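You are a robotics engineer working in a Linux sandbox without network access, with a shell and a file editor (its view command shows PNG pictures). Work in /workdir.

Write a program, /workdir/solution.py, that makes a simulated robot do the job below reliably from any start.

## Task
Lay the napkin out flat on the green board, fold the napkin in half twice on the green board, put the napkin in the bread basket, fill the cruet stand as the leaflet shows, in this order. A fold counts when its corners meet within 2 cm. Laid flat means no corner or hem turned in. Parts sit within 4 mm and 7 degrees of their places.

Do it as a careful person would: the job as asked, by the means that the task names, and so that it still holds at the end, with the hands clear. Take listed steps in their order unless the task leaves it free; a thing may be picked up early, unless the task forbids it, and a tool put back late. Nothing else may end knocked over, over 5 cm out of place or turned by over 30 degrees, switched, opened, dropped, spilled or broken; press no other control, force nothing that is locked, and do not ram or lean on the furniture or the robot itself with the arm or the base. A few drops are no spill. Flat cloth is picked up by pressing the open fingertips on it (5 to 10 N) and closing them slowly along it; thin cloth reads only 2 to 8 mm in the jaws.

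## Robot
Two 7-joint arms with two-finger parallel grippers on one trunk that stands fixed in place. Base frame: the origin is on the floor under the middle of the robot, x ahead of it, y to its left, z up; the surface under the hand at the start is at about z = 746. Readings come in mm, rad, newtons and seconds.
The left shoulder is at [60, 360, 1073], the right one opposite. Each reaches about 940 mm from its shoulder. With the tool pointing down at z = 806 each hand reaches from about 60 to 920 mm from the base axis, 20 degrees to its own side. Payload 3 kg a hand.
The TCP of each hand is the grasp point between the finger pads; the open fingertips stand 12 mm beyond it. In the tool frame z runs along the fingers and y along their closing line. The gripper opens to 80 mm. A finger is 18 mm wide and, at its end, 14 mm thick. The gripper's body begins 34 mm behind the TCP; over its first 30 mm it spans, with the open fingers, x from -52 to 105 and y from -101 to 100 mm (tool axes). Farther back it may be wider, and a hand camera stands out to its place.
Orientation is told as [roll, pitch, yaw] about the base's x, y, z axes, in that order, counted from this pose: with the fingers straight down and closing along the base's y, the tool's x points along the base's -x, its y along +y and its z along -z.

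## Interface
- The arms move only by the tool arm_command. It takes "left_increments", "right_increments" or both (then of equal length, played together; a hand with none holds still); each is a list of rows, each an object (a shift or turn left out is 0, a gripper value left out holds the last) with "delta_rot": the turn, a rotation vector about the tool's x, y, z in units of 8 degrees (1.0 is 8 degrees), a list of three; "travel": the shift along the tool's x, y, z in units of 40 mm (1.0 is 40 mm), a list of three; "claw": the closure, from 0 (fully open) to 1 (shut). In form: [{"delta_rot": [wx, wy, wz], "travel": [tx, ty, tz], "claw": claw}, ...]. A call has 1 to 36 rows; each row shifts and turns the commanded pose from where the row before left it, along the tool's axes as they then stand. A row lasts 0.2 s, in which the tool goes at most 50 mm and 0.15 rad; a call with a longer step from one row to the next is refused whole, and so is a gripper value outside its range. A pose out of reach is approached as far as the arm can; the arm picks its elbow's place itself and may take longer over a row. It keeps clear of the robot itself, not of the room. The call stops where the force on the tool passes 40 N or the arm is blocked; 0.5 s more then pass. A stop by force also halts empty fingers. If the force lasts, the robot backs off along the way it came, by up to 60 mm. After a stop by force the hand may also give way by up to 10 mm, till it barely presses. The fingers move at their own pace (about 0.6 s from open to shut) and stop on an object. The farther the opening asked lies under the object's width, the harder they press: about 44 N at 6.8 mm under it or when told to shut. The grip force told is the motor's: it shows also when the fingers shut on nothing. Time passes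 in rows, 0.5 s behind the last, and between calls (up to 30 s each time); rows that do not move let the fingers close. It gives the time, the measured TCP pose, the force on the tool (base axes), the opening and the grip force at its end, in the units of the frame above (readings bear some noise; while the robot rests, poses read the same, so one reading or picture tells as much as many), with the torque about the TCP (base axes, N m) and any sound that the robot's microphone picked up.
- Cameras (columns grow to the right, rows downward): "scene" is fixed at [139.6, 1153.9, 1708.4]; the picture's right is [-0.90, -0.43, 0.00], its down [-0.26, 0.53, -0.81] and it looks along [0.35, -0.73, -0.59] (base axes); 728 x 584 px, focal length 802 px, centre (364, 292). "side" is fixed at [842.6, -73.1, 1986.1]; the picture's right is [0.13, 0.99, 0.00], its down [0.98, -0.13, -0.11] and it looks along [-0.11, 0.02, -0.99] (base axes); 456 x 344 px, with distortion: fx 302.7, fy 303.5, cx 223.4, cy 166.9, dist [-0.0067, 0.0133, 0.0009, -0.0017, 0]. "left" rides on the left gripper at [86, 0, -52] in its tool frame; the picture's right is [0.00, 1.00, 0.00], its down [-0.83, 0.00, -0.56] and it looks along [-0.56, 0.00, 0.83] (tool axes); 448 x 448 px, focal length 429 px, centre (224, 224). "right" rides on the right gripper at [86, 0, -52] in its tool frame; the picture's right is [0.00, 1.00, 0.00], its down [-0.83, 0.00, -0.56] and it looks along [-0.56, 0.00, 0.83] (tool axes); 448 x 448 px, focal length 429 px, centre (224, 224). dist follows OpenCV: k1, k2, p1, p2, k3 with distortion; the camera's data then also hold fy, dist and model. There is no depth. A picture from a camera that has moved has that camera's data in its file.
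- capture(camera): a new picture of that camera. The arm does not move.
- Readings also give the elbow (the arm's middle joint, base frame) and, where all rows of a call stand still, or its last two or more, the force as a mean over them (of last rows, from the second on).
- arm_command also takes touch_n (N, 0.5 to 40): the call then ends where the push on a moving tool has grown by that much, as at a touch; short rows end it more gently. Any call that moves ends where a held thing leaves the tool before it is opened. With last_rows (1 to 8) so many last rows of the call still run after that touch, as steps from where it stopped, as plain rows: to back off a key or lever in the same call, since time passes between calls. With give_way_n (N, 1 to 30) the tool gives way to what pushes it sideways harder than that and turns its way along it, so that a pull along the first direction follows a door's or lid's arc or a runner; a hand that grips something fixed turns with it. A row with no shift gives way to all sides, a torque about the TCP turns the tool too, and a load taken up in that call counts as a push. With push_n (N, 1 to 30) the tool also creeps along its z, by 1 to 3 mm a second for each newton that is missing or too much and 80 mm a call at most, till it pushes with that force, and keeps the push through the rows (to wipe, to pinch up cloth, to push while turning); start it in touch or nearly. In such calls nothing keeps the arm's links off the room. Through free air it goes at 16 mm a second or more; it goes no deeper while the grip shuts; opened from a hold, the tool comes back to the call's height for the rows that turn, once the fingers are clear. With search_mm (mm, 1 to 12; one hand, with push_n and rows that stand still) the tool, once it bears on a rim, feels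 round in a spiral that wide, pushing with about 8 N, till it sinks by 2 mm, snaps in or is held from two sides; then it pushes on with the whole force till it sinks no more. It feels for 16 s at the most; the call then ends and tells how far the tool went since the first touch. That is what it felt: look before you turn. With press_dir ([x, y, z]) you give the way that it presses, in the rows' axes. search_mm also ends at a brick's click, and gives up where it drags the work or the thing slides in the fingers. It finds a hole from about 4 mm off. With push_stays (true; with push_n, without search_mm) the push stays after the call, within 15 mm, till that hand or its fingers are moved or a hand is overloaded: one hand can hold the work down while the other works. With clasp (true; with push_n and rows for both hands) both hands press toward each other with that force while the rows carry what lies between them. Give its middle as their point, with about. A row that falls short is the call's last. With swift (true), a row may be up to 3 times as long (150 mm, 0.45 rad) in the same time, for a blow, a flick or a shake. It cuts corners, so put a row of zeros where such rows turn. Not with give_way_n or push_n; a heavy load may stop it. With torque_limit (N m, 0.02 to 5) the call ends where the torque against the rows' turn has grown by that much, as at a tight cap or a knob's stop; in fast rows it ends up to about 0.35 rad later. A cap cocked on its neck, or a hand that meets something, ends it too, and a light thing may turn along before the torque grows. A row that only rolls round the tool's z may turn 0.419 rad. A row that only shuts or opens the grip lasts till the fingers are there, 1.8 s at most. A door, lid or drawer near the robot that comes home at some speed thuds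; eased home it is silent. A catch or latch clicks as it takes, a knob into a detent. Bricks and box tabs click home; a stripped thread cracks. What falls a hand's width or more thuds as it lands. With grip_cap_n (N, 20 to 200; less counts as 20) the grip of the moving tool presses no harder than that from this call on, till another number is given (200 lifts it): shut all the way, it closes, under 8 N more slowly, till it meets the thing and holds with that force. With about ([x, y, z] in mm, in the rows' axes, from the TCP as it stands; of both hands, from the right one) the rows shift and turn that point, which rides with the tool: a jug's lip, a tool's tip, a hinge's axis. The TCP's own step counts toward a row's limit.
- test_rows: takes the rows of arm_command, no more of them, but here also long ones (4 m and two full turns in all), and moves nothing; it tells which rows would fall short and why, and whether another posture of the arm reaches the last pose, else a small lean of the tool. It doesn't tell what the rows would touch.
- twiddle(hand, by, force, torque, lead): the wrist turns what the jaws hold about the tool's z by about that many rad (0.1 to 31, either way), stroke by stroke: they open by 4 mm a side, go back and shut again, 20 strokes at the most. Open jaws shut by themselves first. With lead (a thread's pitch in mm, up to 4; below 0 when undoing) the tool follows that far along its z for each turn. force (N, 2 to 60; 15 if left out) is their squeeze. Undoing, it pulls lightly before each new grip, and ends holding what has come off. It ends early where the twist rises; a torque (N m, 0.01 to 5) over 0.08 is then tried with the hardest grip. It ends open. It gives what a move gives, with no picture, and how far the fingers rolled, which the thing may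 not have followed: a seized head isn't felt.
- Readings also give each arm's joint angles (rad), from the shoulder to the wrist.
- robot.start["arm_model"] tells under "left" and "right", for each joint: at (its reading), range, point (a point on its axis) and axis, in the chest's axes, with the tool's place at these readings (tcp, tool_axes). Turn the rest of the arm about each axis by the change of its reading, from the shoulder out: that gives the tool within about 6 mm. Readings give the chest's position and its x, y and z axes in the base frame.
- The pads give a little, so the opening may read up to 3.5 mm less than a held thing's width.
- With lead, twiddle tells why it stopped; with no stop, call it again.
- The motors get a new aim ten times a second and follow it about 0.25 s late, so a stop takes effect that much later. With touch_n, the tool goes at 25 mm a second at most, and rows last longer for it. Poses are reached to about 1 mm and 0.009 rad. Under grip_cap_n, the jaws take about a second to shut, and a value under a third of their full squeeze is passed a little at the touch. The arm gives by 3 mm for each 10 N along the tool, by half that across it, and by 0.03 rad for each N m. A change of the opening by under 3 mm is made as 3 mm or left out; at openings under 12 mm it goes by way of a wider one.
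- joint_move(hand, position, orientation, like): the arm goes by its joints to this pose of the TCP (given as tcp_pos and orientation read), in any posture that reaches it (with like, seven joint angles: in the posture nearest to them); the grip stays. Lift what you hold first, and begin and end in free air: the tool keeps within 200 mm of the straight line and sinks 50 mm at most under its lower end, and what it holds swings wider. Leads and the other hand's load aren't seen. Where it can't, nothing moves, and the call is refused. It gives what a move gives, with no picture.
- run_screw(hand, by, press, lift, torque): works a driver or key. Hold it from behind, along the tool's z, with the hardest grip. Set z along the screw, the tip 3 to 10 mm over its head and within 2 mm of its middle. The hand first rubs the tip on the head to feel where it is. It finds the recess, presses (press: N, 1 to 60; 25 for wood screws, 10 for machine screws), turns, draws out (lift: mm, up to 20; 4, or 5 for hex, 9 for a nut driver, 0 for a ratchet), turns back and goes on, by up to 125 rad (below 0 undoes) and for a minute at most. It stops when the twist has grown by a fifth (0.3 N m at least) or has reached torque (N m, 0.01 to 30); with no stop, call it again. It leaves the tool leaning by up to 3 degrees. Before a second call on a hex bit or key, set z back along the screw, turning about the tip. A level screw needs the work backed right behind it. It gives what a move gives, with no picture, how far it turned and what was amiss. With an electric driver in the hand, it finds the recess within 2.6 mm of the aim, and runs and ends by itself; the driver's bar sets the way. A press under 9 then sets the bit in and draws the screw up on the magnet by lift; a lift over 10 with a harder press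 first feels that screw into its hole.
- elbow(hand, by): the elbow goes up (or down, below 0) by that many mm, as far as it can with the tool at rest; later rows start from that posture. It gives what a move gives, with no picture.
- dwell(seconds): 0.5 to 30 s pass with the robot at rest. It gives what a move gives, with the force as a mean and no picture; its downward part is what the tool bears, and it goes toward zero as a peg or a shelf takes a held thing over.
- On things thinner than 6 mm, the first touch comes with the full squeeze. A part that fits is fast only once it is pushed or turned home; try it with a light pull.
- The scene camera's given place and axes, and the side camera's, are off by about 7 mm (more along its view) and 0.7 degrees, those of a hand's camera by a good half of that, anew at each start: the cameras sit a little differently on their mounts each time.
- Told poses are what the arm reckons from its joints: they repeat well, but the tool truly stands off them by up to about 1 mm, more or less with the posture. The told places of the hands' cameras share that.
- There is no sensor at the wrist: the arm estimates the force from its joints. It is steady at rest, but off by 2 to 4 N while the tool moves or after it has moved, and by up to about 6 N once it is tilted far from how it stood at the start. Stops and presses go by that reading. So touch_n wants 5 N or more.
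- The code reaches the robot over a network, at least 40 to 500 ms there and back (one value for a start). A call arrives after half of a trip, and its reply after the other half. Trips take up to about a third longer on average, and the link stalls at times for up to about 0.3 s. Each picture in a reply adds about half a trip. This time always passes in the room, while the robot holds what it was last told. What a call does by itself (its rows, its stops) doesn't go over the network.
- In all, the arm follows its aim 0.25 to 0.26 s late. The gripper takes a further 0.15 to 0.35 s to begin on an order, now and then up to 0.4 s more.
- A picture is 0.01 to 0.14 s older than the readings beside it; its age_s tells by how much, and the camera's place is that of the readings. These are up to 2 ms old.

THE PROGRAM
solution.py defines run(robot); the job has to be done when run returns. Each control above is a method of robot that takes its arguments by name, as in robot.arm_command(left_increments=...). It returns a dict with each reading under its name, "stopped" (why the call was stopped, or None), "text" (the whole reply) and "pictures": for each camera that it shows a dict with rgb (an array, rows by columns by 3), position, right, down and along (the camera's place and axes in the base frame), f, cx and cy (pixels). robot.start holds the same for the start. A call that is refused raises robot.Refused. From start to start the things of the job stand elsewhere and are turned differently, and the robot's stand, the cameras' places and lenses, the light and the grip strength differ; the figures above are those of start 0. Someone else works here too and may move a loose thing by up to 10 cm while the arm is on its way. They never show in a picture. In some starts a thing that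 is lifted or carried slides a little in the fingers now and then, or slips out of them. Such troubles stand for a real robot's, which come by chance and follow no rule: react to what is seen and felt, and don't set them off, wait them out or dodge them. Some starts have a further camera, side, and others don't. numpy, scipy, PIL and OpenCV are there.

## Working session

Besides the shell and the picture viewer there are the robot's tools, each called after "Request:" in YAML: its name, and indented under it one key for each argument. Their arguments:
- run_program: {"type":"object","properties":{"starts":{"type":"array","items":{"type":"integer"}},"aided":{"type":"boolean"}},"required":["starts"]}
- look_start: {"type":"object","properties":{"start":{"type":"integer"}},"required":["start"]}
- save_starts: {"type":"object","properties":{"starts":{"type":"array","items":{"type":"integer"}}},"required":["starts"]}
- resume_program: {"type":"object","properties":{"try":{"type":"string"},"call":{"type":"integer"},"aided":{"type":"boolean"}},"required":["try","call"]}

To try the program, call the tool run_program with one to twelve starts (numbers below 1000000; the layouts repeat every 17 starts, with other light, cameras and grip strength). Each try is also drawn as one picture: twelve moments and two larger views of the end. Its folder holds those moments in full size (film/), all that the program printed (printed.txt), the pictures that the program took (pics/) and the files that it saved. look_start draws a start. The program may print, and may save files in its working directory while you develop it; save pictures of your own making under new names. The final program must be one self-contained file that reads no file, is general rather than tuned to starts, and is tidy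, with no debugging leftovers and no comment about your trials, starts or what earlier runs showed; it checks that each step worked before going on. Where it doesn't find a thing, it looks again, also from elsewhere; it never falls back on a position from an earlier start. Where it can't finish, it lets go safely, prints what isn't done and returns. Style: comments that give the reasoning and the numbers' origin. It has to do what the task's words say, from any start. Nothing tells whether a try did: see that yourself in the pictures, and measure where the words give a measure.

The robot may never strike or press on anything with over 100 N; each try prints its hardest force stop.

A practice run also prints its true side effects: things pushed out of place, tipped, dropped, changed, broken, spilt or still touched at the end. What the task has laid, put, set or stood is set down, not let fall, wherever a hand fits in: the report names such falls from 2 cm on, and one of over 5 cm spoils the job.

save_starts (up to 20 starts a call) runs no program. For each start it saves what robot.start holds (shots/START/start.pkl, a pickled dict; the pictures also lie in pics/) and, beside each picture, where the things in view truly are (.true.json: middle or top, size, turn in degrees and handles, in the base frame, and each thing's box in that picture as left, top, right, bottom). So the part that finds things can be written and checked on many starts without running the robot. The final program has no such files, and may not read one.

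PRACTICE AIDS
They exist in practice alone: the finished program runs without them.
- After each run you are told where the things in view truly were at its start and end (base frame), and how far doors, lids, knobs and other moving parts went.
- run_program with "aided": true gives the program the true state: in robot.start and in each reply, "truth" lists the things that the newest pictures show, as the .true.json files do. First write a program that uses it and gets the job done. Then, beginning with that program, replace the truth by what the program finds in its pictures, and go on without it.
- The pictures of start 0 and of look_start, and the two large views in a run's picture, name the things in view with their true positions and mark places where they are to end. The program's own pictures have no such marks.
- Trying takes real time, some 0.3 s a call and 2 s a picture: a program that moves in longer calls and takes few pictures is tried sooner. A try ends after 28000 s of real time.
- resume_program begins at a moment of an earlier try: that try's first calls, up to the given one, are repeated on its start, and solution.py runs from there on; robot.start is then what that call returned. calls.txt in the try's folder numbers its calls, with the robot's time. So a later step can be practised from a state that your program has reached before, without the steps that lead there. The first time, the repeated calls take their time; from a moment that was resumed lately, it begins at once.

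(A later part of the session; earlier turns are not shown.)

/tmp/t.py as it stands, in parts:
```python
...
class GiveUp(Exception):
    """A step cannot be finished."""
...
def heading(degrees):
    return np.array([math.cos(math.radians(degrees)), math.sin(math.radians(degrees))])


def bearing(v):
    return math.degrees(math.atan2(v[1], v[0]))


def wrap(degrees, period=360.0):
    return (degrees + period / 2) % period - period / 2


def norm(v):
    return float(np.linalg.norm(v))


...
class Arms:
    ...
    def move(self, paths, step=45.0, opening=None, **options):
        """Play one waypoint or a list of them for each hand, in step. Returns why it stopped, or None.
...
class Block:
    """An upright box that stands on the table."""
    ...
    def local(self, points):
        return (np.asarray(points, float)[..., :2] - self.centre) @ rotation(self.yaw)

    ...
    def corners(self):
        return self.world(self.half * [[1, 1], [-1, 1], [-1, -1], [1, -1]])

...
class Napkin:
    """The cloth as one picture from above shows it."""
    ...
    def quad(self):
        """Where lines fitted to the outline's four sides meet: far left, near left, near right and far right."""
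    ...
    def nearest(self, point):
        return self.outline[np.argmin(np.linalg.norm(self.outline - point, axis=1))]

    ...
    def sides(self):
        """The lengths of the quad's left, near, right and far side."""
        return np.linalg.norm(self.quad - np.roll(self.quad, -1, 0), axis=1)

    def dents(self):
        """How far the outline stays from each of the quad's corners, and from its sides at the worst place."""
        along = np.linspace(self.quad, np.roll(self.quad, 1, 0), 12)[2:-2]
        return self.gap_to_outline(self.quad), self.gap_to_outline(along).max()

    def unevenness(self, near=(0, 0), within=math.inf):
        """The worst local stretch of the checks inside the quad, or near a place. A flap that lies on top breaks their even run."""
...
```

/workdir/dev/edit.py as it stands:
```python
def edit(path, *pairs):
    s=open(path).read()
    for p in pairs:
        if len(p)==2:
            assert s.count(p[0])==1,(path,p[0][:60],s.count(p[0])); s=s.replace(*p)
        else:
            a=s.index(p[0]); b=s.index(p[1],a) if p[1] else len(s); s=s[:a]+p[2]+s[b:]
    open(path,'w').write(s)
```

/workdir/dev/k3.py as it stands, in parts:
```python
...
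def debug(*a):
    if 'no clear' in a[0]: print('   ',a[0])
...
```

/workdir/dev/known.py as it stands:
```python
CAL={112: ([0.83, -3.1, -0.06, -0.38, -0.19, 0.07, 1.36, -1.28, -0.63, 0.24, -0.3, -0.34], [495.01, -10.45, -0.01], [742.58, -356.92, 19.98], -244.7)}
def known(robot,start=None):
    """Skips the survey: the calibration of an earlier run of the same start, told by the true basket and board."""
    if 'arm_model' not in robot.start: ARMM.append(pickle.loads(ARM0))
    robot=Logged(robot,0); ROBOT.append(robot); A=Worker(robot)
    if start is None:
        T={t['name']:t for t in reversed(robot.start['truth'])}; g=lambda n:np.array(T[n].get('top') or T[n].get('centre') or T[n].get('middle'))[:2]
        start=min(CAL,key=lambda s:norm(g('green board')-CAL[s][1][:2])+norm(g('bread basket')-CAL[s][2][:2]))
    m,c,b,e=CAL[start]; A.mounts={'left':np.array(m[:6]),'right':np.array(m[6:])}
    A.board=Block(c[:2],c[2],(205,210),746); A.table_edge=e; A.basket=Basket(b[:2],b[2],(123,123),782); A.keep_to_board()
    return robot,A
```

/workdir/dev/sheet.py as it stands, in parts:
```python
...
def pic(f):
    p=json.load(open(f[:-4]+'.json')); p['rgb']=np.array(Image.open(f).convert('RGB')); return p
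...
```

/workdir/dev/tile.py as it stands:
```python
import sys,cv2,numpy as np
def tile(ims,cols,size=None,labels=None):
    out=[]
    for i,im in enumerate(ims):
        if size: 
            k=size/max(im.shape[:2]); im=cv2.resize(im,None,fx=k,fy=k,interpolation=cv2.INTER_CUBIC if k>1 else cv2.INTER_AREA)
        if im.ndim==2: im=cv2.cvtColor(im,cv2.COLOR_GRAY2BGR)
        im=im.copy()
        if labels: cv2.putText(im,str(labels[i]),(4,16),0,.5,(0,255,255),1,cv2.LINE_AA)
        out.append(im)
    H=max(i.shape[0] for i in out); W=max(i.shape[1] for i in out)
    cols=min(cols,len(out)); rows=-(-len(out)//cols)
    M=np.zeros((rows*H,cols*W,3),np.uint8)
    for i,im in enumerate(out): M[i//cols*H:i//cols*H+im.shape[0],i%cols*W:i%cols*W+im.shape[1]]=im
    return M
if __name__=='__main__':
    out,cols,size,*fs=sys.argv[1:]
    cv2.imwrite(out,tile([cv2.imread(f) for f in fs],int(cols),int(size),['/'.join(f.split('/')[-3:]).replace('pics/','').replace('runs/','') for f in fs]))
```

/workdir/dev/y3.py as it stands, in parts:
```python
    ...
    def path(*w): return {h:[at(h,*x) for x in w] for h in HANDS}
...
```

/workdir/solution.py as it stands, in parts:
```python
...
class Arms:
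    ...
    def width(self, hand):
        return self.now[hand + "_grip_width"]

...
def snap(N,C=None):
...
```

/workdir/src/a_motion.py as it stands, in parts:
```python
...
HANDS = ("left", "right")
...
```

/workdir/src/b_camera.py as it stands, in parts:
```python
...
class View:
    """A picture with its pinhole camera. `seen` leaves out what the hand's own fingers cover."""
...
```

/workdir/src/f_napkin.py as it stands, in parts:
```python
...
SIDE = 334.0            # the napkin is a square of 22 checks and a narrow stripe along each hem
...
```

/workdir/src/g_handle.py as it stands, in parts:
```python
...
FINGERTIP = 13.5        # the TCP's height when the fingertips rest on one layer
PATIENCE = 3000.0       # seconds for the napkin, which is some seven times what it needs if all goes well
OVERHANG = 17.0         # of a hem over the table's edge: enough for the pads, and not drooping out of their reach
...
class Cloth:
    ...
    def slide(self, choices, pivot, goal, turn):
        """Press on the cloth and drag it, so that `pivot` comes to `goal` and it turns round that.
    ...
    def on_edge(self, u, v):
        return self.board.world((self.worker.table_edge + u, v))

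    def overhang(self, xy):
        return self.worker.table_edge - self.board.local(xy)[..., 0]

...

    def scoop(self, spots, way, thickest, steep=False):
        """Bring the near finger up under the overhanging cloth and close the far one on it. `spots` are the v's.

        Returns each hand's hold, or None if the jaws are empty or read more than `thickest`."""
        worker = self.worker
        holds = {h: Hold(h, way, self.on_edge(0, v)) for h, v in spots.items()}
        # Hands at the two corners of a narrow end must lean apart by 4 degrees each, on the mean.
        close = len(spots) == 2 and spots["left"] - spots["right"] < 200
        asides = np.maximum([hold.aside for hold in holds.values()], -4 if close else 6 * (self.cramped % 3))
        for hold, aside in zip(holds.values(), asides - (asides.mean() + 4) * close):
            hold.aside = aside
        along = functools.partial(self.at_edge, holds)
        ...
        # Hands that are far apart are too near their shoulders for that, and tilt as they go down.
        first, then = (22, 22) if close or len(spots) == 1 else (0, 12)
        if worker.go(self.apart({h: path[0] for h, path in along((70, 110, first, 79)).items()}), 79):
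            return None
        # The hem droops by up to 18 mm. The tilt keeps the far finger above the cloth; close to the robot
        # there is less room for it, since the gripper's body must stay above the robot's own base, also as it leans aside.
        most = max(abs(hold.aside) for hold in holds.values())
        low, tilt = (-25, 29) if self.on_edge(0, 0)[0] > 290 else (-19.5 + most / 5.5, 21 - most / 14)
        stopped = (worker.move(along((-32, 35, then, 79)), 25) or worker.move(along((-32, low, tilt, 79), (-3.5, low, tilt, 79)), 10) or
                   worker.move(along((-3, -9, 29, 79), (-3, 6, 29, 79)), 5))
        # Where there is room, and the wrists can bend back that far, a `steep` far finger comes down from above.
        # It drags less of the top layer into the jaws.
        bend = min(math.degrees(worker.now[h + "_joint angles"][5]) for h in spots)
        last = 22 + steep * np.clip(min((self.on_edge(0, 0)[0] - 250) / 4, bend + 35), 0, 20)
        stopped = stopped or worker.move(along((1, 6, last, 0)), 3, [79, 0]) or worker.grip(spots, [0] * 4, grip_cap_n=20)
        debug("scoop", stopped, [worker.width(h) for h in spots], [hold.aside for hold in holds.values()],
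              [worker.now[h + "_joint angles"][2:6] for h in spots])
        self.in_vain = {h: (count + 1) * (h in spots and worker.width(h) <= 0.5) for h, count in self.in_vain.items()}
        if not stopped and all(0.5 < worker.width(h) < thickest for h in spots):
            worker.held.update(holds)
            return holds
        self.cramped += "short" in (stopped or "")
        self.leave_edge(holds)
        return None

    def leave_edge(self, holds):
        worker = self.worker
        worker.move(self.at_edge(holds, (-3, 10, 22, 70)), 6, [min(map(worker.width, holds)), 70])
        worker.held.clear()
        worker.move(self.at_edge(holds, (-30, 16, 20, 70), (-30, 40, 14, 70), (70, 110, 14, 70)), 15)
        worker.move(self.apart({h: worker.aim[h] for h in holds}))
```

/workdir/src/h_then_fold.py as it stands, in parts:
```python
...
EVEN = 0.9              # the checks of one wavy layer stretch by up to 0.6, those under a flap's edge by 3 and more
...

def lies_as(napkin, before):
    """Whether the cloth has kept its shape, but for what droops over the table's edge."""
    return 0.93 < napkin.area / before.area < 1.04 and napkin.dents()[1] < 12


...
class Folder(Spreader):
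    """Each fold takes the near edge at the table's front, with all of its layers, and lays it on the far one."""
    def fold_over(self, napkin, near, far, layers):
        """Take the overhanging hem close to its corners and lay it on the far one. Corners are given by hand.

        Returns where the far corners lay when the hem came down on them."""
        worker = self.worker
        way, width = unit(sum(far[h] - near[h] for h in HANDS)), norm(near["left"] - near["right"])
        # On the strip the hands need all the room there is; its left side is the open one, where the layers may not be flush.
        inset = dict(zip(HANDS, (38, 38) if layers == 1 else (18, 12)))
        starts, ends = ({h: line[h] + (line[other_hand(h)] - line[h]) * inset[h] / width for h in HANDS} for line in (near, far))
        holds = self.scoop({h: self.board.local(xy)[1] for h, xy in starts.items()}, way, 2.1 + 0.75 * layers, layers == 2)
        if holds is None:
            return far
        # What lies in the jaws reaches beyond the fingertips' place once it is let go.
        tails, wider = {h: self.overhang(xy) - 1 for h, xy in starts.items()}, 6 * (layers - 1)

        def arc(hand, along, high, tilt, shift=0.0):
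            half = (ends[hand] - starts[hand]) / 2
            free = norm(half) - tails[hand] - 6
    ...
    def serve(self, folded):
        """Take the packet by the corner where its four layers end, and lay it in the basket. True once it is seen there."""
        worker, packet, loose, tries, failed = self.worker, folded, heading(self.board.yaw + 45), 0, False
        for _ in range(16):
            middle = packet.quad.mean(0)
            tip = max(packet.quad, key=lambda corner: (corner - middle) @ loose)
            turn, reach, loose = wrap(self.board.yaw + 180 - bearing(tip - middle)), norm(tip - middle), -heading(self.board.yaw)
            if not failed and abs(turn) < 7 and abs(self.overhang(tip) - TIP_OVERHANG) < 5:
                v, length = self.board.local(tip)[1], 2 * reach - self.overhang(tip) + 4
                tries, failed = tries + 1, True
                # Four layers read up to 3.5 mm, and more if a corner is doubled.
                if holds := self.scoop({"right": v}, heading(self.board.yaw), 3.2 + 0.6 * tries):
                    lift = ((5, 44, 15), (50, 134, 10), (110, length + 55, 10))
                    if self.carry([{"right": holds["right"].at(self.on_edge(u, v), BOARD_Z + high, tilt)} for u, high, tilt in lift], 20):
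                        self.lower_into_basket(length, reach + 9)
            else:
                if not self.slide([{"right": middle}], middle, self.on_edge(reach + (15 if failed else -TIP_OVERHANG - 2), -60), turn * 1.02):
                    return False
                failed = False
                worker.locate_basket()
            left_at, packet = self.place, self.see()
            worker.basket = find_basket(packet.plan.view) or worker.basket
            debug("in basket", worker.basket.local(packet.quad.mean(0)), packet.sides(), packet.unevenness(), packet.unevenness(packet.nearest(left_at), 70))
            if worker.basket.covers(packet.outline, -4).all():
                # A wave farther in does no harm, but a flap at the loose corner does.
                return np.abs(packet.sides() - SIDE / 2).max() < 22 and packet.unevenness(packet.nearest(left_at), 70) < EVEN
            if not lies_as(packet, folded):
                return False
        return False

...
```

```bash
cd /workdir && python - <<'E'
import sys; sys.path.insert(0,'dev')
from edit import edit
edit('src/g_handle.py',
("""        stopped = (worker.move(along((-32, 35, then, 79)), 25) or worker.move(along((-32, low, tilt, 79), (-3.5, low, tilt, 79)), 10) or
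                   worker.move(along((-3, -9, 29, 79), (-3, 6, 29, 79)), 5))
""","""        # The packet's corner is stiff, and a finger that comes in level may push it away, the more so the less it is tilted.
        # So for one hand the other way is tried in turn: the finger begins to rise where it meets the cloth.
        under, passing = (-18, -10) if len(spots) == 1 and (self.in_vain["right"] + (tilt < 29)) % 2 else (-3.5, -3)
        stopped = (worker.move(along((-32, 35, then, 79)), 25) or worker.move(along((-32, low, tilt, 79), (under, low, tilt, 79)), 10) or
                   worker.move(along((passing, -9, 29, 79), (-3, 6, 29, 79)), 5))
"""),
("PATIENCE = 3000.0       # seconds for the napkin, which is some seven times what it needs if all goes well",
 "PATIENCE = 3600.0       # seconds for the napkin, which is some eight times what it needs if all goes well"))
edit('src/h_then_fold.py',
('''def lies_as(napkin, before):''','''def is_still_folded(packet, loose):
    """Whether the layers have stayed together while the packet was laid down; its corners lie near `loose`.

    A pleat through all of them shortens a side by two or three checks, but leaves the outline whole.
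    A layer that lies askew dents the outline, and a flap at the corners breaks the run of the checks there."""
    longer, (corners, along) = packet.sides() - SIDE / 2, packet.dents()
    wavy = packet.unevenness() >= EVEN
    if wavy and (along > 8 or corners.max() > 17.5 or packet.unevenness(packet.nearest(loose), 70) >= EVEN):
        return False
    return longer.max() < 22 and longer.min() > (-40 if wavy else -22)


def lies_as(napkin, before):'''),
("""                # A wave farther in does no harm, but a flap at the loose corner does.
                return np.abs(packet.sides() - SIDE / 2).max() < 22 and packet.unevenness(packet.nearest(left_at), 70) < EVEN
""","""                return is_still_folded(packet, left_at)
"""))
E
cat > dev/v1.py <<'E'
def run(robot):
    robot,A=known(robot,112); C=Folder(A); W=A
    C.place=np.array([343.,-70.])
    packet=C.see()
    for k in range(2):
        tip=min(packet.quad,key=lambda c:c[0]); C.in_vain=dict.fromkeys(HANDS,0)
        debug('TRY',C.overhang(tip))
        holds=C.scoop({'right':C.board.local(tip)[1]},heading(C.board.yaw),4)
        if holds: C.leave_edge(holds)
        packet=C.see()
        middle=packet.quad.mean(0); reach=norm(tip-middle); C.slide([{'right':middle}],middle,middle+(30,0),0); packet=C.see()
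        middle=packet.quad.mean(0); tip=min(packet.quad,key=lambda c:c[0]); reach=norm(tip-middle); turn=wrap(C.board.yaw+180-bearing(tip-middle))
        C.slide([{'right':middle}],middle,C.on_edge(reach-26,-60),turn); packet=C.see()
    C.in_vain=dict.fromkeys(HANDS,0)
    old=C.see; n=[0]
    def see():
        n[0]+=1
        if n[0]>4: raise GiveUp('enough')
        return old()
    C.see=see
    try: debug('SERVE',C.serve(packet))
    except GiveUp as e: debug('GIVEUP',e)
E
dev/exp.sh dev/known.py dev/arm0.py dev/v1.py && python dev/tidy.py dev/solution_111.py && python dev/names.py dev/solution_111.py; python - <<'E'
import sys; sys.path.insert(0,'dev')
from sheet import pic
import solution_111 as S, numpy as np
for f in ['107_start102/pics/238','109_start126/pics/304','109_start126/pics/810','109_start133/pics/429','109_start131/pics/271','108_start122/pics/313','108_start120/pics/260']:
    v=S.View(pic('runs/'+f+'_right.png'),opening=80); N=S.Napkin(v,S.Block((600,500),0,(205,210),746))
    print(f,N.quad.round().tolist(),[bool(S.is_still_folded(N,c)) for c in N.quad])
E
```

```text
2226 lines, longest 165
undefined set()
unused []
attrs undefined set()
107_start102/pics/238 [[914.0, -249.0], [768.0, -259.0], [802.0, -418.0], [969.0, -396.0]] [False, True, True, True]
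109_start126/pics/304 [[965.0, -268.0], [816.0, -335.0], [886.0, -487.0], [1006.0, -430.0]] [False, True, True, True]
109_start126/pics/810 [[962.0, -263.0], [811.0, -331.0], [881.0, -482.0], [1005.0, -424.0]] [True, True, True, False]
109_start133/pics/429 [[952.0, -236.0], [791.0, -217.0], [768.0, -389.0], [949.0, -388.0]] [False, False, False, False]
109_start131/pics/271 [[906.0, -211.0], [756.0, -198.0], [781.0, -361.0], [951.0, -354.0]] [True, True, True, True]
108_start122/pics/313 [[919.0, -201.0], [773.0, -230.0], [805.0, -385.0], [952.0, -348.0]] [True, True, True, True]
108_start120/pics/260 [[903.0, -279.0], [742.0, -316.0], [786.0, -478.0], [934.0, -434.0]] [True, True, True, True]
```

Request:
resume_program:
  try: "107_start112"
  call: 209
  aided: true

```text
start 112: the program ran to its end; ended at 635 s after 87 calls; force stops 0; side effects: none; picture: runs/111_start112/film.png
truly, at the start (base frame, mm): napkin middle [404.0, -351.0, 756.0], its own corners [[445.0, -323.0, 741.0], [507.0, -377.0, 742.0], [435.0, -461.0, 741.0], [297.0, -278.0, 741.0]], 28% lying open; green board top [495.0, -10.0, 746.0], turned 90.0 degrees; bread basket top [742.0, -357.0, 745.0], turned -70.0 degrees; cruet stand middle [601.0, 306.0, 796.0], turned 109.0 degrees; oil cruet middle [494.0, 487.0, 810.0], turned 157.0 degrees; chilli oil bottle middle [312.0, 235.0, 789.0], turned -155.0 degrees; vinegar cruet middle [318.0, 295.0, 810.0], turned -21.0 degrees; salt shaker middle [368.0, 222.0, 773.0], turned 136.0 degrees; toothpick holder middle [398.0, 298.0, 771.0], turned -5.0 degrees; pepper shaker middle [375.0, 361.0, 773.0], turned -111.0 degrees; cruet stand leaflet middle [807.0, 253.0, 873.0], turned -88.0 degrees; bread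 basket middle [742.0, -357.0, 760.0], turned -70.0 degrees
truly, at the end (base frame, mm): napkin middle [748.0, -365.0, 748.0], its own corners [[705.0, -466.0, 746.0], [724.0, -463.0, 751.0], [717.0, -462.0, 749.0], [695.0, -455.0, 748.0]], 26% lying open; green board top [495.0, -10.0, 746.0], turned 90.0 degrees; bread basket top [742.0, -357.0, 745.0], turned -70.0 degrees; cruet stand middle [601.0, 306.0, 796.0], turned 109.0 degrees; oil cruet middle [494.0, 487.0, 810.0], turned 157.0 degrees; chilli oil bottle middle [312.0, 235.0, 789.0], turned -155.0 degrees; vinegar cruet middle [318.0, 295.0, 810.0], turned -21.0 degrees; salt shaker middle [368.0, 222.0, 773.0], turned 136.0 degrees; toothpick holder middle [398.0, 298.0, 771.0], turned -5.0 degrees; pepper shaker middle [375.0, 361.0, 773.0], turned -111.0 degrees
```

```bash
cd /workdir; cat runs/111_start112/debug.txt | cut -c1-170
```

```text
  snap 1 #3 0.26 [[230 -77 739] [232 -82 743] [226 -78 740] [232 -68 740]] 762
TRY 18.7
scoop None [2.30] [0.19] [[0.62 2.72 -1.86 0.52]]
  snap 2 #16 0.26 [[229 -77 739] [227 -87 744] [224 -80 742] [231 -68 741]] 760
slide [339 -73] [369 -73] 0 [[339 -73]]
  snap 3 #24 0.26 [[258 -77 741] [256 -87 748] [253 -79 743] [259 -68 743]] 760
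slide [368 -72] [340 -70] -6.2 [[368 -72]]
  snap 4 #32 0.26 [[233 -63 740] [229 -73 745] [227 -65 743] [235 -55 741]] 760
TRY 24.7
scoop None [3.2] [0.00] [[0.68 2.70 -1.83 0.55]]
  snap 5 #45 0.26 [[224 -64 729] [222 -75 741] [219 -68 738] [225 -57 738]] 760
slide [330 -73] [360 -73] 0 [[330 -73]]
  snap 6 #53 0.26 [[248 -64 741] [251 -74 745] [248 -68 742] [253 -57 741]] 760
slide [359 -72] [338 -70] 2.20 [[359 -72]]
  snap 7 #61 0.26 [[227 -66 740] [230 -75 744] [227 -69 743] [232 -59 741]] 760
slide [338 -69] [346 -70] 93 [[338 -69]]
basket [743 -358] 20.1 [123 123]
  snap 8 #72 0.26 [[346 -184 747] [357 -179 751] [350 -183 749] [339 -178 747]] 759
in basket [-273 404] [172 164 168 170] 0.31 0.16
scoop None [2.30] [0.00] [[0.59 2.70 -1.84 0.51]]
basket plans [174 264 354 444 574 165 255 345 170 260 350]
  snap 9 #87 0.26 [[705 -466 746] [724 -463 751] [717 -462 749] [695 -455 748]] 765
in basket [4.1 -8.7] [167 170 174 161] 0.25 0.21
SERVE True
```

```bash
cd /workdir && grep -h -E "^scoop None \[[0-9.]+\] " runs/10[0-8]_*/debug.txt | awk '{print $3}' | sort | uniq -c | tr '\n' ' '; cp runs/111_start112/n09.png view/a.png; python dev/tidy.py && cmp solution.py dev/solution_111.py && python -m py_compile solution.py && diff dev/solution_109.py solution.py
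```

```text
      2 [0.00]       1 [2.60]       2 [2.90]       2 [3.0]       5 [3.1]       2 [3.2]       8 [3.4]       3 [3.5]       2 [3.6]       2 [4.2]       1 [4.5]       1 [4.8] 2226 lines, longest 165
979c979
< PATIENCE = 3000.0       # seconds for the napkin, which is some seven times what it needs if all goes well
---
> PATIENCE = 3600.0       # seconds for the napkin, which is some eight times what it needs if all goes well
1247,1248c1247,1251
<         stopped = (worker.move(along((-32, 35, then, 79)), 25) or worker.move(along((-32, low, tilt, 79), (-3.5, low, tilt, 79)), 10) or
<                    worker.move(along((-3, -9, 29, 79), (-3, 6, 29, 79)), 5))
---
>         # The packet's corner is stiff, and a finger that comes in level may push it away, the more so the less it is tilted.
>         # So for one hand the other way is tried in turn: the finger begins to rise where it meets the cloth.
>         under, passing = (-18, -10) if len(spots) == 1 and (self.in_vain["right"] + (tilt < 29)) % 2 else (-3.5, -3)
>         stopped = (worker.move(along((-32, 35, then, 79)), 25) or worker.move(along((-32, low, tilt, 79), (under, low, tilt, 79)), 10) or
>                    worker.move(along((passing, -9, 29, 79), (-3, 6, 29, 79)), 5))
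1514a1518,1529
> def is_still_folded(packet, loose):
>     """Whether the layers have stayed together while the packet was laid down; its corners lie near `loose`.
> 
>     A pleat through all of them shortens a side by two or three checks, but leaves the outline whole.
>     A layer that lies askew dents the outline, and a flap at the corners breaks the run of the checks there."""
>     longer, (corners, along) = packet.sides() - SIDE / 2, packet.dents()
>     wavy = packet.unevenness() >= EVEN
>     if wavy and (along > 8 or corners.max() > 17.5 or packet.unevenness(packet.nearest(loose), 70) >= EVEN):
>         return False
>     return longer.max() < 22 and longer.min() > (-40 if wavy else -22)
> 
> 
1694,1695c1709
<                 # A wave farther in does no harm, but a flap at the loose corner does.
<                 return np.abs(packet.sides() - SIDE / 2).max() < 22 and packet.unevenness(packet.nearest(left_at), 70) < EVEN
---
>                 return is_still_folded(packet, left_at)
```

```bash
cd /workdir && python - <<'E'
import sys; sys.path.insert(0,'dev')
from edit import edit
edit('src/g_handle.py',
("def scoop(self, spots, way, thickest, steep=False):","def scoop(self, spots, way, thickest, thinnest=0.5, steep=False):"),
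("or None if the jaws are empty or read more than `thickest`.","or None if its jaws do not read between `thinnest` and `thickest`."),
("all(0.5 < worker.width(h) < thickest for h in spots)","all(thinnest < worker.width(h) < thickest for h in spots)"),
("(-18, -10) if","(-17, -9.5) if"))
edit('src/h_then_fold.py',
("2.1 + 0.75 * layers, layers == 2)","2.1 + 0.75 * layers, steep=layers == 2)"),
("""                # Four layers read up to 3.5 mm, and more if a corner is doubled.
                if holds := self.scoop({"right": v}, heading(self.board.yaw), 3.2 + 0.6 * tries):""",
"""                # Four layers read 2.6 to 3.6 mm; it is less if one was missed, and more if a corner is doubled.
                if holds := self.scoop({"right": v}, heading(self.board.yaw), 3.2 + 0.6 * tries, 2.65 - 0.2 * tries):"""))
E
grep -n "\.scoop(" src/*.py; python dev/tidy.py && python dev/names.py solution.py && python -m py_compile solution.py && cp solution.py dev/solution_112.py && rm -rf src_bak_109b && cp -r src src_bak_112 && diff dev/solution_111.py solution.py; grep -c "debug\|truly\|snap(" solution.py; python -c "import solution; print(solution.PATIENCE)"
```

```text
src/h_spread.py:177:        if holds := self.scoop({h: v + OUTWARD[h] * span / 2 for h in HANDS}, heading(self.board.yaw), 17):
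src/h_then_fold.py:80:        holds = self.scoop({h: self.board.local(xy)[1] for h, xy in starts.items()}, way, 2.1 + 0.75 * layers, steep=layers == 2)
src/h_then_fold.py:213:                if holds := self.scoop({"right": v}, heading(self.board.yaw), 3.2 + 0.6 * tries, 2.65 - 0.2 * tries):
2226 lines, longest 165
undefined set()
unused []
attrs undefined set()
1226c1226
<     def scoop(self, spots, way, thickest, steep=False):
---
>     def scoop(self, spots, way, thickest, thinnest=0.5, steep=False):
1229c1229
<         Returns each hand's hold, or None if the jaws are empty or read more than `thickest`."""
---
>         Returns each hand's hold, or None if its jaws do not read between `thinnest` and `thickest`."""
1249c1249
<         under, passing = (-18, -10) if len(spots) == 1 and (self.in_vain["right"] + (tilt < 29)) % 2 else (-3.5, -3)
---
>         under, passing = (-17, -9.5) if len(spots) == 1 and (self.in_vain["right"] + (tilt < 29)) % 2 else (-3.5, -3)
1258c1258
<         if not stopped and all(0.5 < worker.width(h) < thickest for h in spots):
---
>         if not stopped and all(thinnest < worker.width(h) < thickest for h in spots):
1571c1571
<         holds = self.scoop({h: self.board.local(xy)[1] for h, xy in starts.items()}, way, 2.1 + 0.75 * layers, layers == 2)
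---
>         holds = self.scoop({h: self.board.local(xy)[1] for h, xy in starts.items()}, way, 2.1 + 0.75 * layers, steep=layers == 2)
1696,1697c1696,1697
<                 # Four layers read up to 3.5 mm, and more if a corner is doubled.
<                 if holds := self.scoop({"right": v}, heading(self.board.yaw), 3.2 + 0.6 * tries):
---
>                 # Four layers read 2.6 to 3.6 mm; it is less if one was missed, and more if a corner is doubled.
>                 if holds := self.scoop({"right": v}, heading(self.board.yaw), 3.2 + 0.6 * tries, 2.65 - 0.2 * tries):
0
3600.0
```

Request:
run_program:
  starts: [137,138,139,140,141,142,143,144,145,146]

```text
start 137: the program ran to its end; ended at 257 s after 99 calls; force stops 0; side effects: none; picture: runs/112_start137/film.png
truly, at the start (base frame, mm): napkin middle [517.0, -332.0, 754.0], its own corners [[572.0, -309.0, 740.0], [622.0, -347.0, 741.0], [497.0, -435.0, 741.0], [394.0, -251.0, 741.0]], 38% lying open; green board top [595.0, -10.0, 746.0], turned 90.0 degrees; bread basket top [823.0, -386.0, 745.0], turned -80.0 degrees; cruet stand middle [721.0, 329.0, 796.0], turned -103.0 degrees; oil cruet middle [627.0, 480.0, 810.0], turned 80.0 degrees; chilli oil bottle middle [576.0, 228.0, 789.0], turned 62.0 degrees; vinegar cruet middle [504.0, 257.0, 810.0], turned 108.0 degrees; salt shaker middle [414.0, 334.0, 773.0], turned -135.0 degrees; toothpick holder middle [581.0, 392.0, 771.0], turned 175.0 degrees; pepper shaker middle [517.0, 369.0, 773.0], turned 29.0 degrees; bread basket middle [823.0, -386.0, 760.0], turned -80.0 degrees; cruet stand leaflet middle [940.0, 272.0, 873.0], turned -89.0 degrees
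truly, at the end (base frame, mm): napkin middle [590.0, 223.0, 768.0], its own corners [[416.0, 212.0, 741.0], [496.0, 332.0, 741.0], [572.0, 193.0, 765.0], [708.0, 71.0, 747.0]], 46% lying open; green board top [595.0, -10.0, 746.0], turned 90.0 degrees; bread basket top [823.0, -386.0, 745.0], turned -80.0 degrees; cruet stand middle [721.0, 329.0, 796.0], turned -103.0 degrees; oil cruet middle [627.0, 480.0, 810.0], turned 80.0 degrees; chilli oil bottle middle [576.0, 228.0, 789.0], turned 62.0 degrees; vinegar cruet middle [504.0, 257.0, 810.0], turned 108.0 degrees; salt shaker middle [414.0, 334.0, 773.0], turned -135.0 degrees; toothpick holder middle [581.0, 392.0, 771.0], turned 175.0 degrees; pepper shaker middle [517.0, 369.0, 773.0], turned 29.0 degrees
Not done: the napkin is not folded and in the bread basket; the cruet stand is not filled. Reason: the napkin lies out of reach

start 138: the program ran to its end; ended at 773 s after 343 calls; force stops 0; side effects: none; picture: runs/112_start138/film.png
truly, at the start (base frame, mm): napkin middle [583.0, -438.0, 754.0], its own corners [[635.0, -415.0, 741.0], [669.0, -494.0, 741.0], [517.0, -598.0, 741.0], [518.0, -307.0, 743.0]], 41% lying open; green board top [645.0, -60.0, 746.0], turned 90.0 degrees; bread basket top [864.0, -440.0, 745.0], turned -100.0 degrees; cruet stand middle [769.0, 334.0, 796.0], turned -94.0 degrees; oil cruet middle [606.0, 317.0, 810.0], turned 13.0 degrees; chilli oil bottle middle [558.0, 375.0, 789.0], turned -102.0 degrees; vinegar cruet middle [568.0, 180.0, 810.0], turned -47.0 degrees; salt shaker middle [675.0, 189.0, 773.0], turned -64.0 degrees; toothpick holder middle [649.0, 467.0, 771.0], turned 41.0 degrees; pepper shaker middle [465.0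, 177.0, 773.0], turned -46.0 degrees
truly, at the end (base frame, mm): napkin middle [858.0, -451.0, 749.0], its own corners [[770.0, -508.0, 759.0], [764.0, -508.0, 747.0], [766.0, -509.0, 746.0], [771.0, -504.0, 746.0]], 26% lying open; green board top [645.0, -60.0, 746.0], turned 90.0 degrees; bread basket top [864.0, -440.0, 745.0], turned -100.0 degrees; cruet stand middle [769.0, 334.0, 796.0], turned -94.0 degrees; oil cruet middle [804.0, 389.0, 818.0], turned -23.0 degrees; chilli oil bottle middle [804.0, 330.0, 797.0], turned -90.0 degrees; vinegar cruet middle [794.0, 276.0, 818.0], turned -83.0 degrees; salt shaker middle [742.0, 391.0, 781.0], turned -11.0 degrees; toothpick holder middle [737.0, 337.0, 779.0], turned -97.0 degrees; pepper shaker middle [733.0, 282.0, 781.0], turned 32.0 degrees; cruet stand leaflet middle [973.0, 258.0, 873.0], turned -90.0 degrees

start 139: the program ran to its end; ended at 980 s after 377 calls; force stops 0; side effects: none; picture: runs/112_start139/film.png
truly, at the start (base frame, mm): napkin middle [575.0, -262.0, 759.0], its own corners [[617.0, -230.0, 740.0], [671.0, -297.0, 741.0], [622.0, -359.0, 741.0], [524.0, -200.0, 744.0]], 24% lying open; green board top [645.0, 90.0, 746.0], turned 90.0 degrees; bread basket top [871.0, -301.0, 745.0], turned -78.0 degrees; cruet stand middle [768.0, 439.0, 796.0], turned -4.0 degrees; oil cruet middle [602.0, 546.0, 810.0], turned 98.0 degrees; chilli oil bottle middle [603.0, 362.0, 789.0], turned 160.0 degrees; vinegar cruet middle [742.0, 582.0, 810.0], turned 174.0 degrees; salt shaker middle [548.0, 446.0, 773.0], turned 114.0 degrees; toothpick holder middle [535.0, 340.0, 771.0], turned -51.0 degrees; pepper shaker middle [664.0, 321.0, 773.0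], turned -176.0 degrees
truly, at the end (base frame, mm): napkin middle [856.0, -294.0, 747.0], its own corners [[767.0, -236.0, 748.0], [767.0, -233.0, 746.0], [766.0, -231.0, 747.0], [765.0, -233.0, 747.0]], 26% lying open; green board top [645.0, 90.0, 746.0], turned 90.0 degrees; bread basket top [871.0, -301.0, 745.0], turned -78.0 degrees; cruet stand middle [768.0, 439.0, 796.0], turned -4.0 degrees; oil cruet middle [714.0, 474.0, 818.0], turned 92.0 degrees; chilli oil bottle middle [771.0, 475.0, 797.0], turned 82.0 degrees; vinegar cruet middle [826.0, 466.0, 818.0], turned -144.0 degrees; salt shaker middle [711.0, 412.0, 781.0], turned 12.0 degrees; toothpick holder middle [766.0, 408.0, 779.0], turned -87.0 degrees; pepper shaker middle [820.0, 404.0, 781.0], turned -152.0 degrees

start 140: the program ran to its end; ended at 802 s after 359 calls; force stops 0; side effects: none; picture: runs/112_start140/film.png
truly, at the start (base frame, mm): napkin middle [497.0, -403.0, 755.0], its own corners [[542.0, -359.0, 741.0], [591.0, -427.0, 747.0], [527.0, -516.0, 741.0], [419.0, -317.0, 741.0]], 31% lying open; green board top [545.0, -60.0, 746.0], turned 90.0 degrees; bread basket top [844.0, -408.0, 745.0], turned -91.0 degrees; cruet stand middle [630.0, 273.0, 796.0], turned -90.0 degrees; oil cruet middle [438.0, 336.0, 810.0], turned 83.0 degrees; chilli oil bottle middle [513.0, 283.0, 789.0], turned -121.0 degrees; vinegar cruet middle [620.0, 450.0, 810.0], turned -86.0 degrees; salt shaker middle [517.0, 190.0, 773.0], turned -171.0 degrees; toothpick holder middle [549.0, 450.0, 771.0], turned -160.0 degrees; pepper shaker middle [424.0, 243.0, 773.0], turned 43.0 degrees
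truly, at the end (base frame, mm): napkin middle [831.0, -417.0, 750.0], its own corners [[758.0, -496.0, 746.0], [760.0, -491.0, 755.0], [753.0, -490.0, 748.0], [758.0, -494.0, 747.0]], 25% lying open; green board top [545.0, -60.0, 746.0], turned 90.0 degrees; bread basket top [844.0, -408.0, 745.0], turned -91.0 degrees; cruet stand middle [630.0, 273.0, 796.0], turned -90.0 degrees; oil cruet middle [660.0, 329.0, 818.0], turned 34.0 degrees; chilli oil bottle middle [666.0, 274.0, 797.0], turned -125.0 degrees; vinegar cruet middle [660.0, 217.0, 818.0], turned -132.0 degrees; salt shaker middle [597.0, 326.0, 781.0], turned 146.0 degrees; toothpick holder middle [597.0, 272.0, 779.0], turned 55.0 degrees; pepper shaker middle [598.0, 219.0, 781.0], turned -59.0 degrees

start 141: the program ran to its end; ended at 1503 s after 603 calls; force stops 0; side effects: none; picture: runs/112_start141/film.png
truly, at the start (base frame, mm): napkin middle [533.0, -399.0, 755.0], its own corners [[599.0, -341.0, 741.0], [636.0, -435.0, 742.0], [475.0, -535.0, 741.0], [451.0, -281.0, 742.0]], 38% lying open; green board top [595.0, -60.0, 746.0], turned 90.0 degrees; bread basket top [843.0, -439.0, 745.0], turned -100.0 degrees; cruet stand middle [727.0, 286.0, 796.0], turned -85.0 degrees; oil cruet middle [497.0, 211.0, 810.0], turned 88.0 degrees; chilli oil bottle middle [605.0, 260.0, 789.0], turned 158.0 degrees; vinegar cruet middle [721.0, 442.0, 810.0], turned -142.0 degrees; salt shaker middle [466.0, 275.0, 773.0], turned 173.0 degrees; toothpick holder middle [398.0, 176.0, 771.0], turned -162.0 degrees; pepper shaker middle [563.0, 456.0, 773.0], turned -13.0 degrees; cruet stand leaflet middle [932.0, 288.0, 873.0], turned -89.0 degrees
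truly, at the end (base frame, mm): napkin middle [833.0, -450.0, 747.0], its own corners [[747.0, -517.0, 748.0], [742.0, -512.0, 748.0], [746.0, -511.0, 747.0], [746.0, -512.0, 746.0]], 26% lying open; green board top [595.0, -60.0, 746.0], turned 90.0 degrees; bread basket top [843.0, -439.0, 745.0], turned -100.0 degrees; cruet stand middle [727.0, 286.0, 796.0], turned -85.0 degrees; oil cruet middle [752.0, 346.0, 818.0], turned 52.0 degrees; chilli oil bottle middle [763.0, 290.0, 797.0], turned -178.0 degrees; vinegar cruet middle [761.0, 234.0, 818.0], turned -172.0 degrees; salt shaker middle [691.0, 339.0, 781.0], turned 179.0 degrees; toothpick holder middle [696.0, 284.0, 779.0], turned 107.0 degrees; pepper shaker middle [701.0, 230.0, 781.0], turned -103.0 degrees

start 142: the program ran to its end; ended at 881 s after 364 calls; force stops 0; side effects: none; picture: runs/112_start142/film.png
truly, at the start (base frame, mm): napkin middle [572.0, -436.0, 756.0], its own corners [[604.0, -389.0, 741.0], [674.0, -405.0, 747.0], [611.0, -571.0, 741.0], [443.0, -385.0, 741.0]], 35% lying open; green board top [645.0, -60.0, 746.0], turned 90.0 degrees; bread basket top [893.0, -405.0, 745.0], turned -80.0 degrees; cruet stand middle [755.0, 294.0, 796.0], turned -76.0 degrees; oil cruet middle [625.0, 177.0, 810.0], turned -66.0 degrees; chilli oil bottle middle [542.0, 223.0, 789.0], turned 163.0 degrees; vinegar cruet middle [625.0, 353.0, 810.0], turned 170.0 degrees; salt shaker middle [519.0, 303.0, 773.0], turned -25.0 degrees; toothpick holder middle [574.0, 410.0, 771.0], turned 1.0 degrees; pepper shaker middle [633.0, 268.0, 773.0], turned 71.0 degrees
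truly, at the end (base frame, mm): napkin middle [888.0, -390.0, 748.0], its own corners [[791.0, -341.0, 746.0], [796.0, -334.0, 748.0], [795.0, -338.0, 756.0], [793.0, -341.0, 746.0]], 26% lying open; green board top [645.0, -60.0, 746.0], turned 90.0 degrees; bread basket top [893.0, -405.0, 745.0], turned -80.0 degrees; cruet stand middle [755.0, 294.0, 796.0], turned -76.0 degrees; oil cruet middle [771.0, 356.0, 818.0], turned -90.0 degrees; chilli oil bottle middle [789.0, 302.0, 797.0], turned -113.0 degrees; vinegar cruet middle [798.0, 246.0, 818.0], turned 158.0 degrees; salt shaker middle [710.0, 339.0, 781.0], turned -7.0 degrees; toothpick holder middle [724.0, 286.0, 779.0], turned -84.0 degrees; pepper shaker middle [736.0, 234.0, 781.0], turned -67.0 degrees

start 143: the program ran to its end; ended at 1743 s after 806 calls; force stops 0; side effects: none; picture: runs/112_start143/film.png
truly, at the start (base frame, mm): napkin middle [613.0, -379.0, 755.0], its own corners [[641.0, -347.0, 741.0], [701.0, -369.0, 772.0], [670.0, -507.0, 741.0], [503.0, -347.0, 741.0]], 33% lying open; green board top [695.0, -10.0, 746.0], turned 90.0 degrees; bread basket top [915.0, -361.0, 745.0], turned -62.0 degrees; cruet stand middle [783.0, 392.0, 796.0], turned 13.0 degrees; oil cruet middle [640.0, 255.0, 810.0], turned -175.0 degrees; chilli oil bottle middle [613.0, 344.0, 789.0], turned -44.0 degrees; vinegar cruet middle [539.0, 330.0, 810.0], turned -125.0 degrees; salt shaker middle [851.0, 228.0, 773.0], turned -7.0 degrees; toothpick holder middle [582.0, 250.0, 771.0], turned -168.0 degrees; pepper shaker middle [624.0, 407.0, 773.0], turned -138.0 degrees
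truly, at the end (base frame, mm): napkin middle [924.0, -377.0, 747.0], its own corners [[879.0, -472.0, 753.0], [872.0, -471.0, 747.0], [879.0, -476.0, 746.0], [882.0, -474.0, 746.0]], 27% lying open; green board top [695.0, -10.0, 746.0], turned 90.0 degrees; bread basket top [915.0, -361.0, 745.0], turned -62.0 degrees; cruet stand middle [783.0, 392.0, 796.0], turned 13.0 degrees; oil cruet middle [721.0, 410.0, 818.0], turned -163.0 degrees; chilli oil bottle middle [776.0, 426.0, 797.0], turned -92.0 degrees; vinegar cruet middle [832.0, 433.0, 818.0], turned 116.0 degrees; salt shaker middle [738.0, 348.0, 781.0], turned 71.0 degrees; toothpick holder middle [791.0, 362.0, 779.0], turned -91.0 degrees; pepper shaker middle [842.0, 374.0, 781.0], turned -138.0 degrees

start 144: the program ran to its end; ended at 1200 s after 570 calls; force stops 0; side effects: none; picture: runs/112_start144/film.png
truly, at the start (base frame, mm): napkin middle [607.0, -441.0, 756.0], its own corners [[656.0, -416.0, 741.0], [699.0, -469.0, 749.0], [631.0, -557.0, 741.0], [491.0, -367.0, 743.0]], 32% lying open; green board top [695.0, -60.0, 746.0], turned 90.0 degrees; bread basket top [929.0, -409.0, 745.0], turned -94.0 degrees; cruet stand middle [802.0, 292.0, 796.0], turned -20.0 degrees; oil cruet middle [637.0, 192.0, 810.0], turned 117.0 degrees; chilli oil bottle middle [563.0, 221.0, 789.0], turned 70.0 degrees; vinegar cruet middle [582.0, 325.0, 810.0], turned -96.0 degrees; salt shaker middle [635.0, 257.0, 773.0], turned -62.0 degrees; toothpick holder middle [822.0, 442.0, 771.0], turned -64.0 degrees; pepper shaker middle [703.0, 166.0, 773.0], turned -72.0 degrees; cruet stand leaflet middle [1032.0, 272.0, 873.0], turned -94.0 degrees
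truly, at the end (base frame, mm): napkin middle [923.0, -392.0, 749.0], its own corners [[844.0, -316.0, 746.0], [858.0, -309.0, 752.0], [841.0, -322.0, 754.0], [862.0, -312.0, 746.0]], 26% lying open; green board top [695.0, -60.0, 746.0], turned 90.0 degrees; bread basket top [929.0, -409.0, 745.0], turned -94.0 degrees; cruet stand middle [802.0, 292.0, 796.0], turned -20.0 degrees; oil cruet middle [758.0, 339.0, 818.0], turned 147.0 degrees; chilli oil bottle middle [815.0, 326.0, 797.0], turned 22.0 degrees; vinegar cruet middle [866.0, 301.0, 818.0], turned 120.0 degrees; salt shaker middle [740.0, 281.0, 781.0], turned -20.0 degrees; toothpick holder middle [791.0, 262.0, 779.0], turned -46.0 degrees; pepper shaker middle [842.0, 244.0, 781.0], turned -65.0 degrees

start 145: the program ran to its end; ended at 910 s after 370 calls; force stops 0; side effects: none; picture: runs/112_start145/film.png
truly, at the start (base frame, mm): napkin middle [486.0, -296.0, 758.0], its own corners [[546.0, -254.0, 741.0], [580.0, -345.0, 742.0], [464.0, -397.0, 741.0], [376.0, -181.0, 741.0]], 32% lying open; green board top [545.0, 40.0, 746.0], turned 90.0 degrees; bread basket top [761.0, -322.0, 745.0], turned -93.0 degrees; cruet stand middle [610.0, 370.0, 796.0], turned 86.0 degrees; oil cruet middle [571.0, 596.0, 810.0], turned 175.0 degrees; chilli oil bottle middle [484.0, 508.0, 789.0], turned -106.0 degrees; vinegar cruet middle [476.0, 271.0, 810.0], turned 38.0 degrees; salt shaker middle [479.0, 349.0, 773.0], turned -103.0 degrees; toothpick holder middle [569.0, 509.0, 771.0], turned -124.0 degrees; pepper shaker middle [406.0, 369.0, 773.0], turned 33.0 degrees; bread basket middle [761.0, -322.0, 760.0], turned -93.0 degrees; cruet stand leaflet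 middle [884.0, 258.0, 873.0], turned -91.0 degrees
truly, at the end (base frame, mm): napkin middle [775.0, -315.0, 747.0], its own corners [[849.0, -240.0, 750.0], [854.0, -241.0, 747.0], [855.0, -244.0, 747.0], [856.0, -240.0, 746.0]], 26% lying open; bread basket top [761.0, -322.0, 745.0], turned -93.0 degrees; cruet stand middle [610.0, 370.0, 796.0], turned 86.0 degrees; oil cruet middle [577.0, 318.0, 818.0], turned 127.0 degrees; chilli oil bottle middle [574.0, 372.0, 797.0], turned -119.0 degrees; vinegar cruet middle [585.0, 428.0, 818.0], turned -34.0 degrees; salt shaker middle [637.0, 314.0, 781.0], turned -129.0 degrees; toothpick holder middle [641.0, 368.0, 779.0], turned 176.0 degrees; pepper shaker middle [646.0, 422.0, 781.0], turned 81.0 degrees

start 146: the program ran to its end; ended at 1281 s after 554 calls; force stops 1, the hardest at 40 N; side effects: none; picture: runs/112_start146/film.png
truly, at the start (base frame, mm): napkin middle [404.0, -350.0, 756.0], its own corners [[445.0, -323.0, 741.0], [507.0, -377.0, 742.0], [435.0, -461.0, 741.0], [297.0, -278.0, 741.0]], 28% lying open; green board top [495.0, -10.0, 746.0], turned 90.0 degrees; bread basket top [742.0, -357.0, 745.0], turned -70.0 degrees; cruet stand middle [601.0, 306.0, 796.0], turned 109.0 degrees; oil cruet middle [494.0, 487.0, 810.0], turned 157.0 degrees; chilli oil bottle middle [312.0, 235.0, 789.0], turned -155.0 degrees; vinegar cruet middle [318.0, 295.0, 810.0], turned -21.0 degrees; salt shaker middle [368.0, 222.0, 773.0], turned 136.0 degrees; toothpick holder middle [398.0, 298.0, 771.0], turned -5.0 degrees; pepper shaker middle [375.0, 361.0, 773.0], turned -111.0 degrees; cruet stand leaflet middle [807.0, 253.0, 873.0], turned -87.0 degrees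; bread basket middle [742.0, -357.0, 760.0], turned -70.0 degrees
truly, at the end (base frame, mm): napkin middle [746.0, -356.0, 751.0], its own corners [[649.0, -318.0, 749.0], [648.0, -310.0, 747.0], [650.0, -310.0, 748.0], [650.0, -311.0, 749.0]], 25% lying open; bread basket top [742.0, -357.0, 745.0], turned -70.0 degrees; cruet stand middle [601.0, 306.0, 796.0], turned 109.0 degrees; oil cruet middle [591.0, 244.0, 818.0], turned 133.0 degrees; chilli oil bottle middle [566.0, 295.0, 797.0], turned 115.0 degrees; vinegar cruet middle [553.0, 349.0, 818.0], turned -56.0 degrees; salt shaker middle [648.0, 265.0, 781.0], turned 161.0 degrees; toothpick holder middle [630.0, 316.0, 779.0], turned 78.0 degrees; pepper shaker middle [612.0, 367.0, 781.0], turned -33.0 degrees
```

View /workdir/runs/112_start137/film.png

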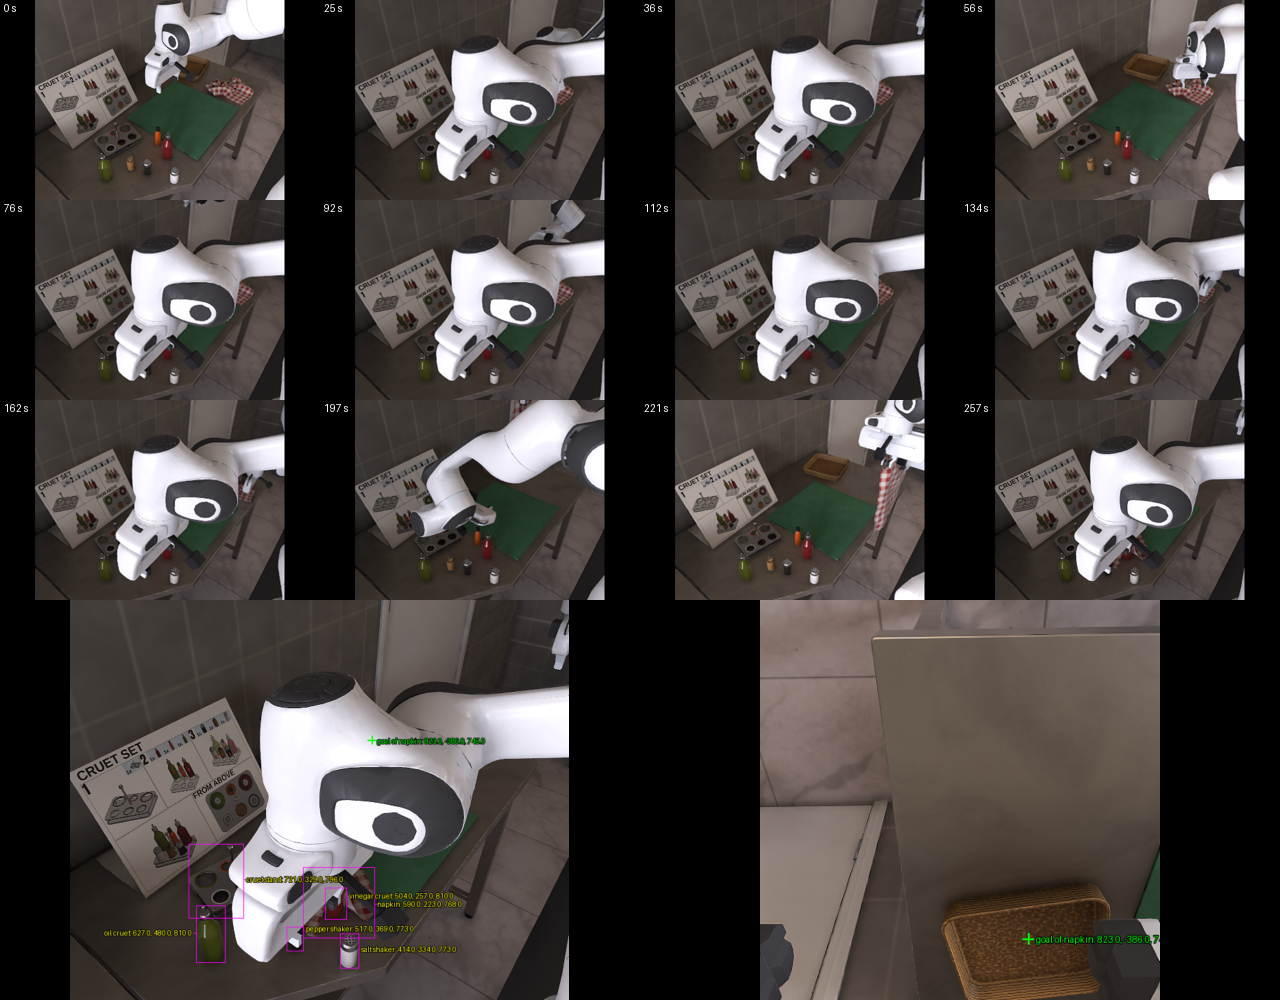

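```bash
cd /workdir; tail -62 runs/112_start137/calls.txt | awk '{printf "%s:%s%s ", $1,$2,substr($4,1,1)}'; echo; ls runs/112_start137/pics/*.png | xargs -n1 basename | tr '\n' ' '; python dev/sheet.py 112_start144 8 195
```

```text
38:101.5a 39:105.8a 40:107.0e 41:107.4c 42:112.4a 43:115.5a 44:116.1c 45:122.7a 46:124.4a 47:128.3a 48:134.2a 49:136.1a 50:137.2a 51:143.7a 52:144.1c 53:150.8a 54:152.5a 55:156.4a 56:162.2a 57:164.1a 58:170.5a 59:175.5a 60:176.6a 61:177.0c 62:178.3a 63:179.8d 64:180.2c 65:182.1a 66:183.5d 67:183.8c 68:185.8a 69:187.2d 70:187.6c 71:189.8a 72:191.2d 73:191.6c 74:193.6a 75:195.0d 76:195.5c 77:197.4a 78:198.8d 79:199.2c 80:202.9a 81:204.9d 82:205.2c 83:207.3a 84:209.3a 85:213.6a 86:218.3a 87:221.4a 88:223.2d 89:229.3a 90:232.8a 91:234.4a 92:238.5a 93:243.3a 94:245.2e 95:245.5c 96:247.5a 97:248.6a 98:250.1a 99:256.4a 
000_left.png 000_right.png 000_scene.png 000_side.png 005_right.png 007_right.png 010_right.png 012_right.png 015_right.png 018_right.png 024_left.png 026_left.png 029_left.png 032_left.png 035_left.png 041_right.png 050_right.png 056_left.png 060_right.png 071_right.png 083_left.png 086_left.png 089_left.png 093_left.png 096_left.png 099_left.png 103_left.png 106_left.png 122_right.png 15
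```

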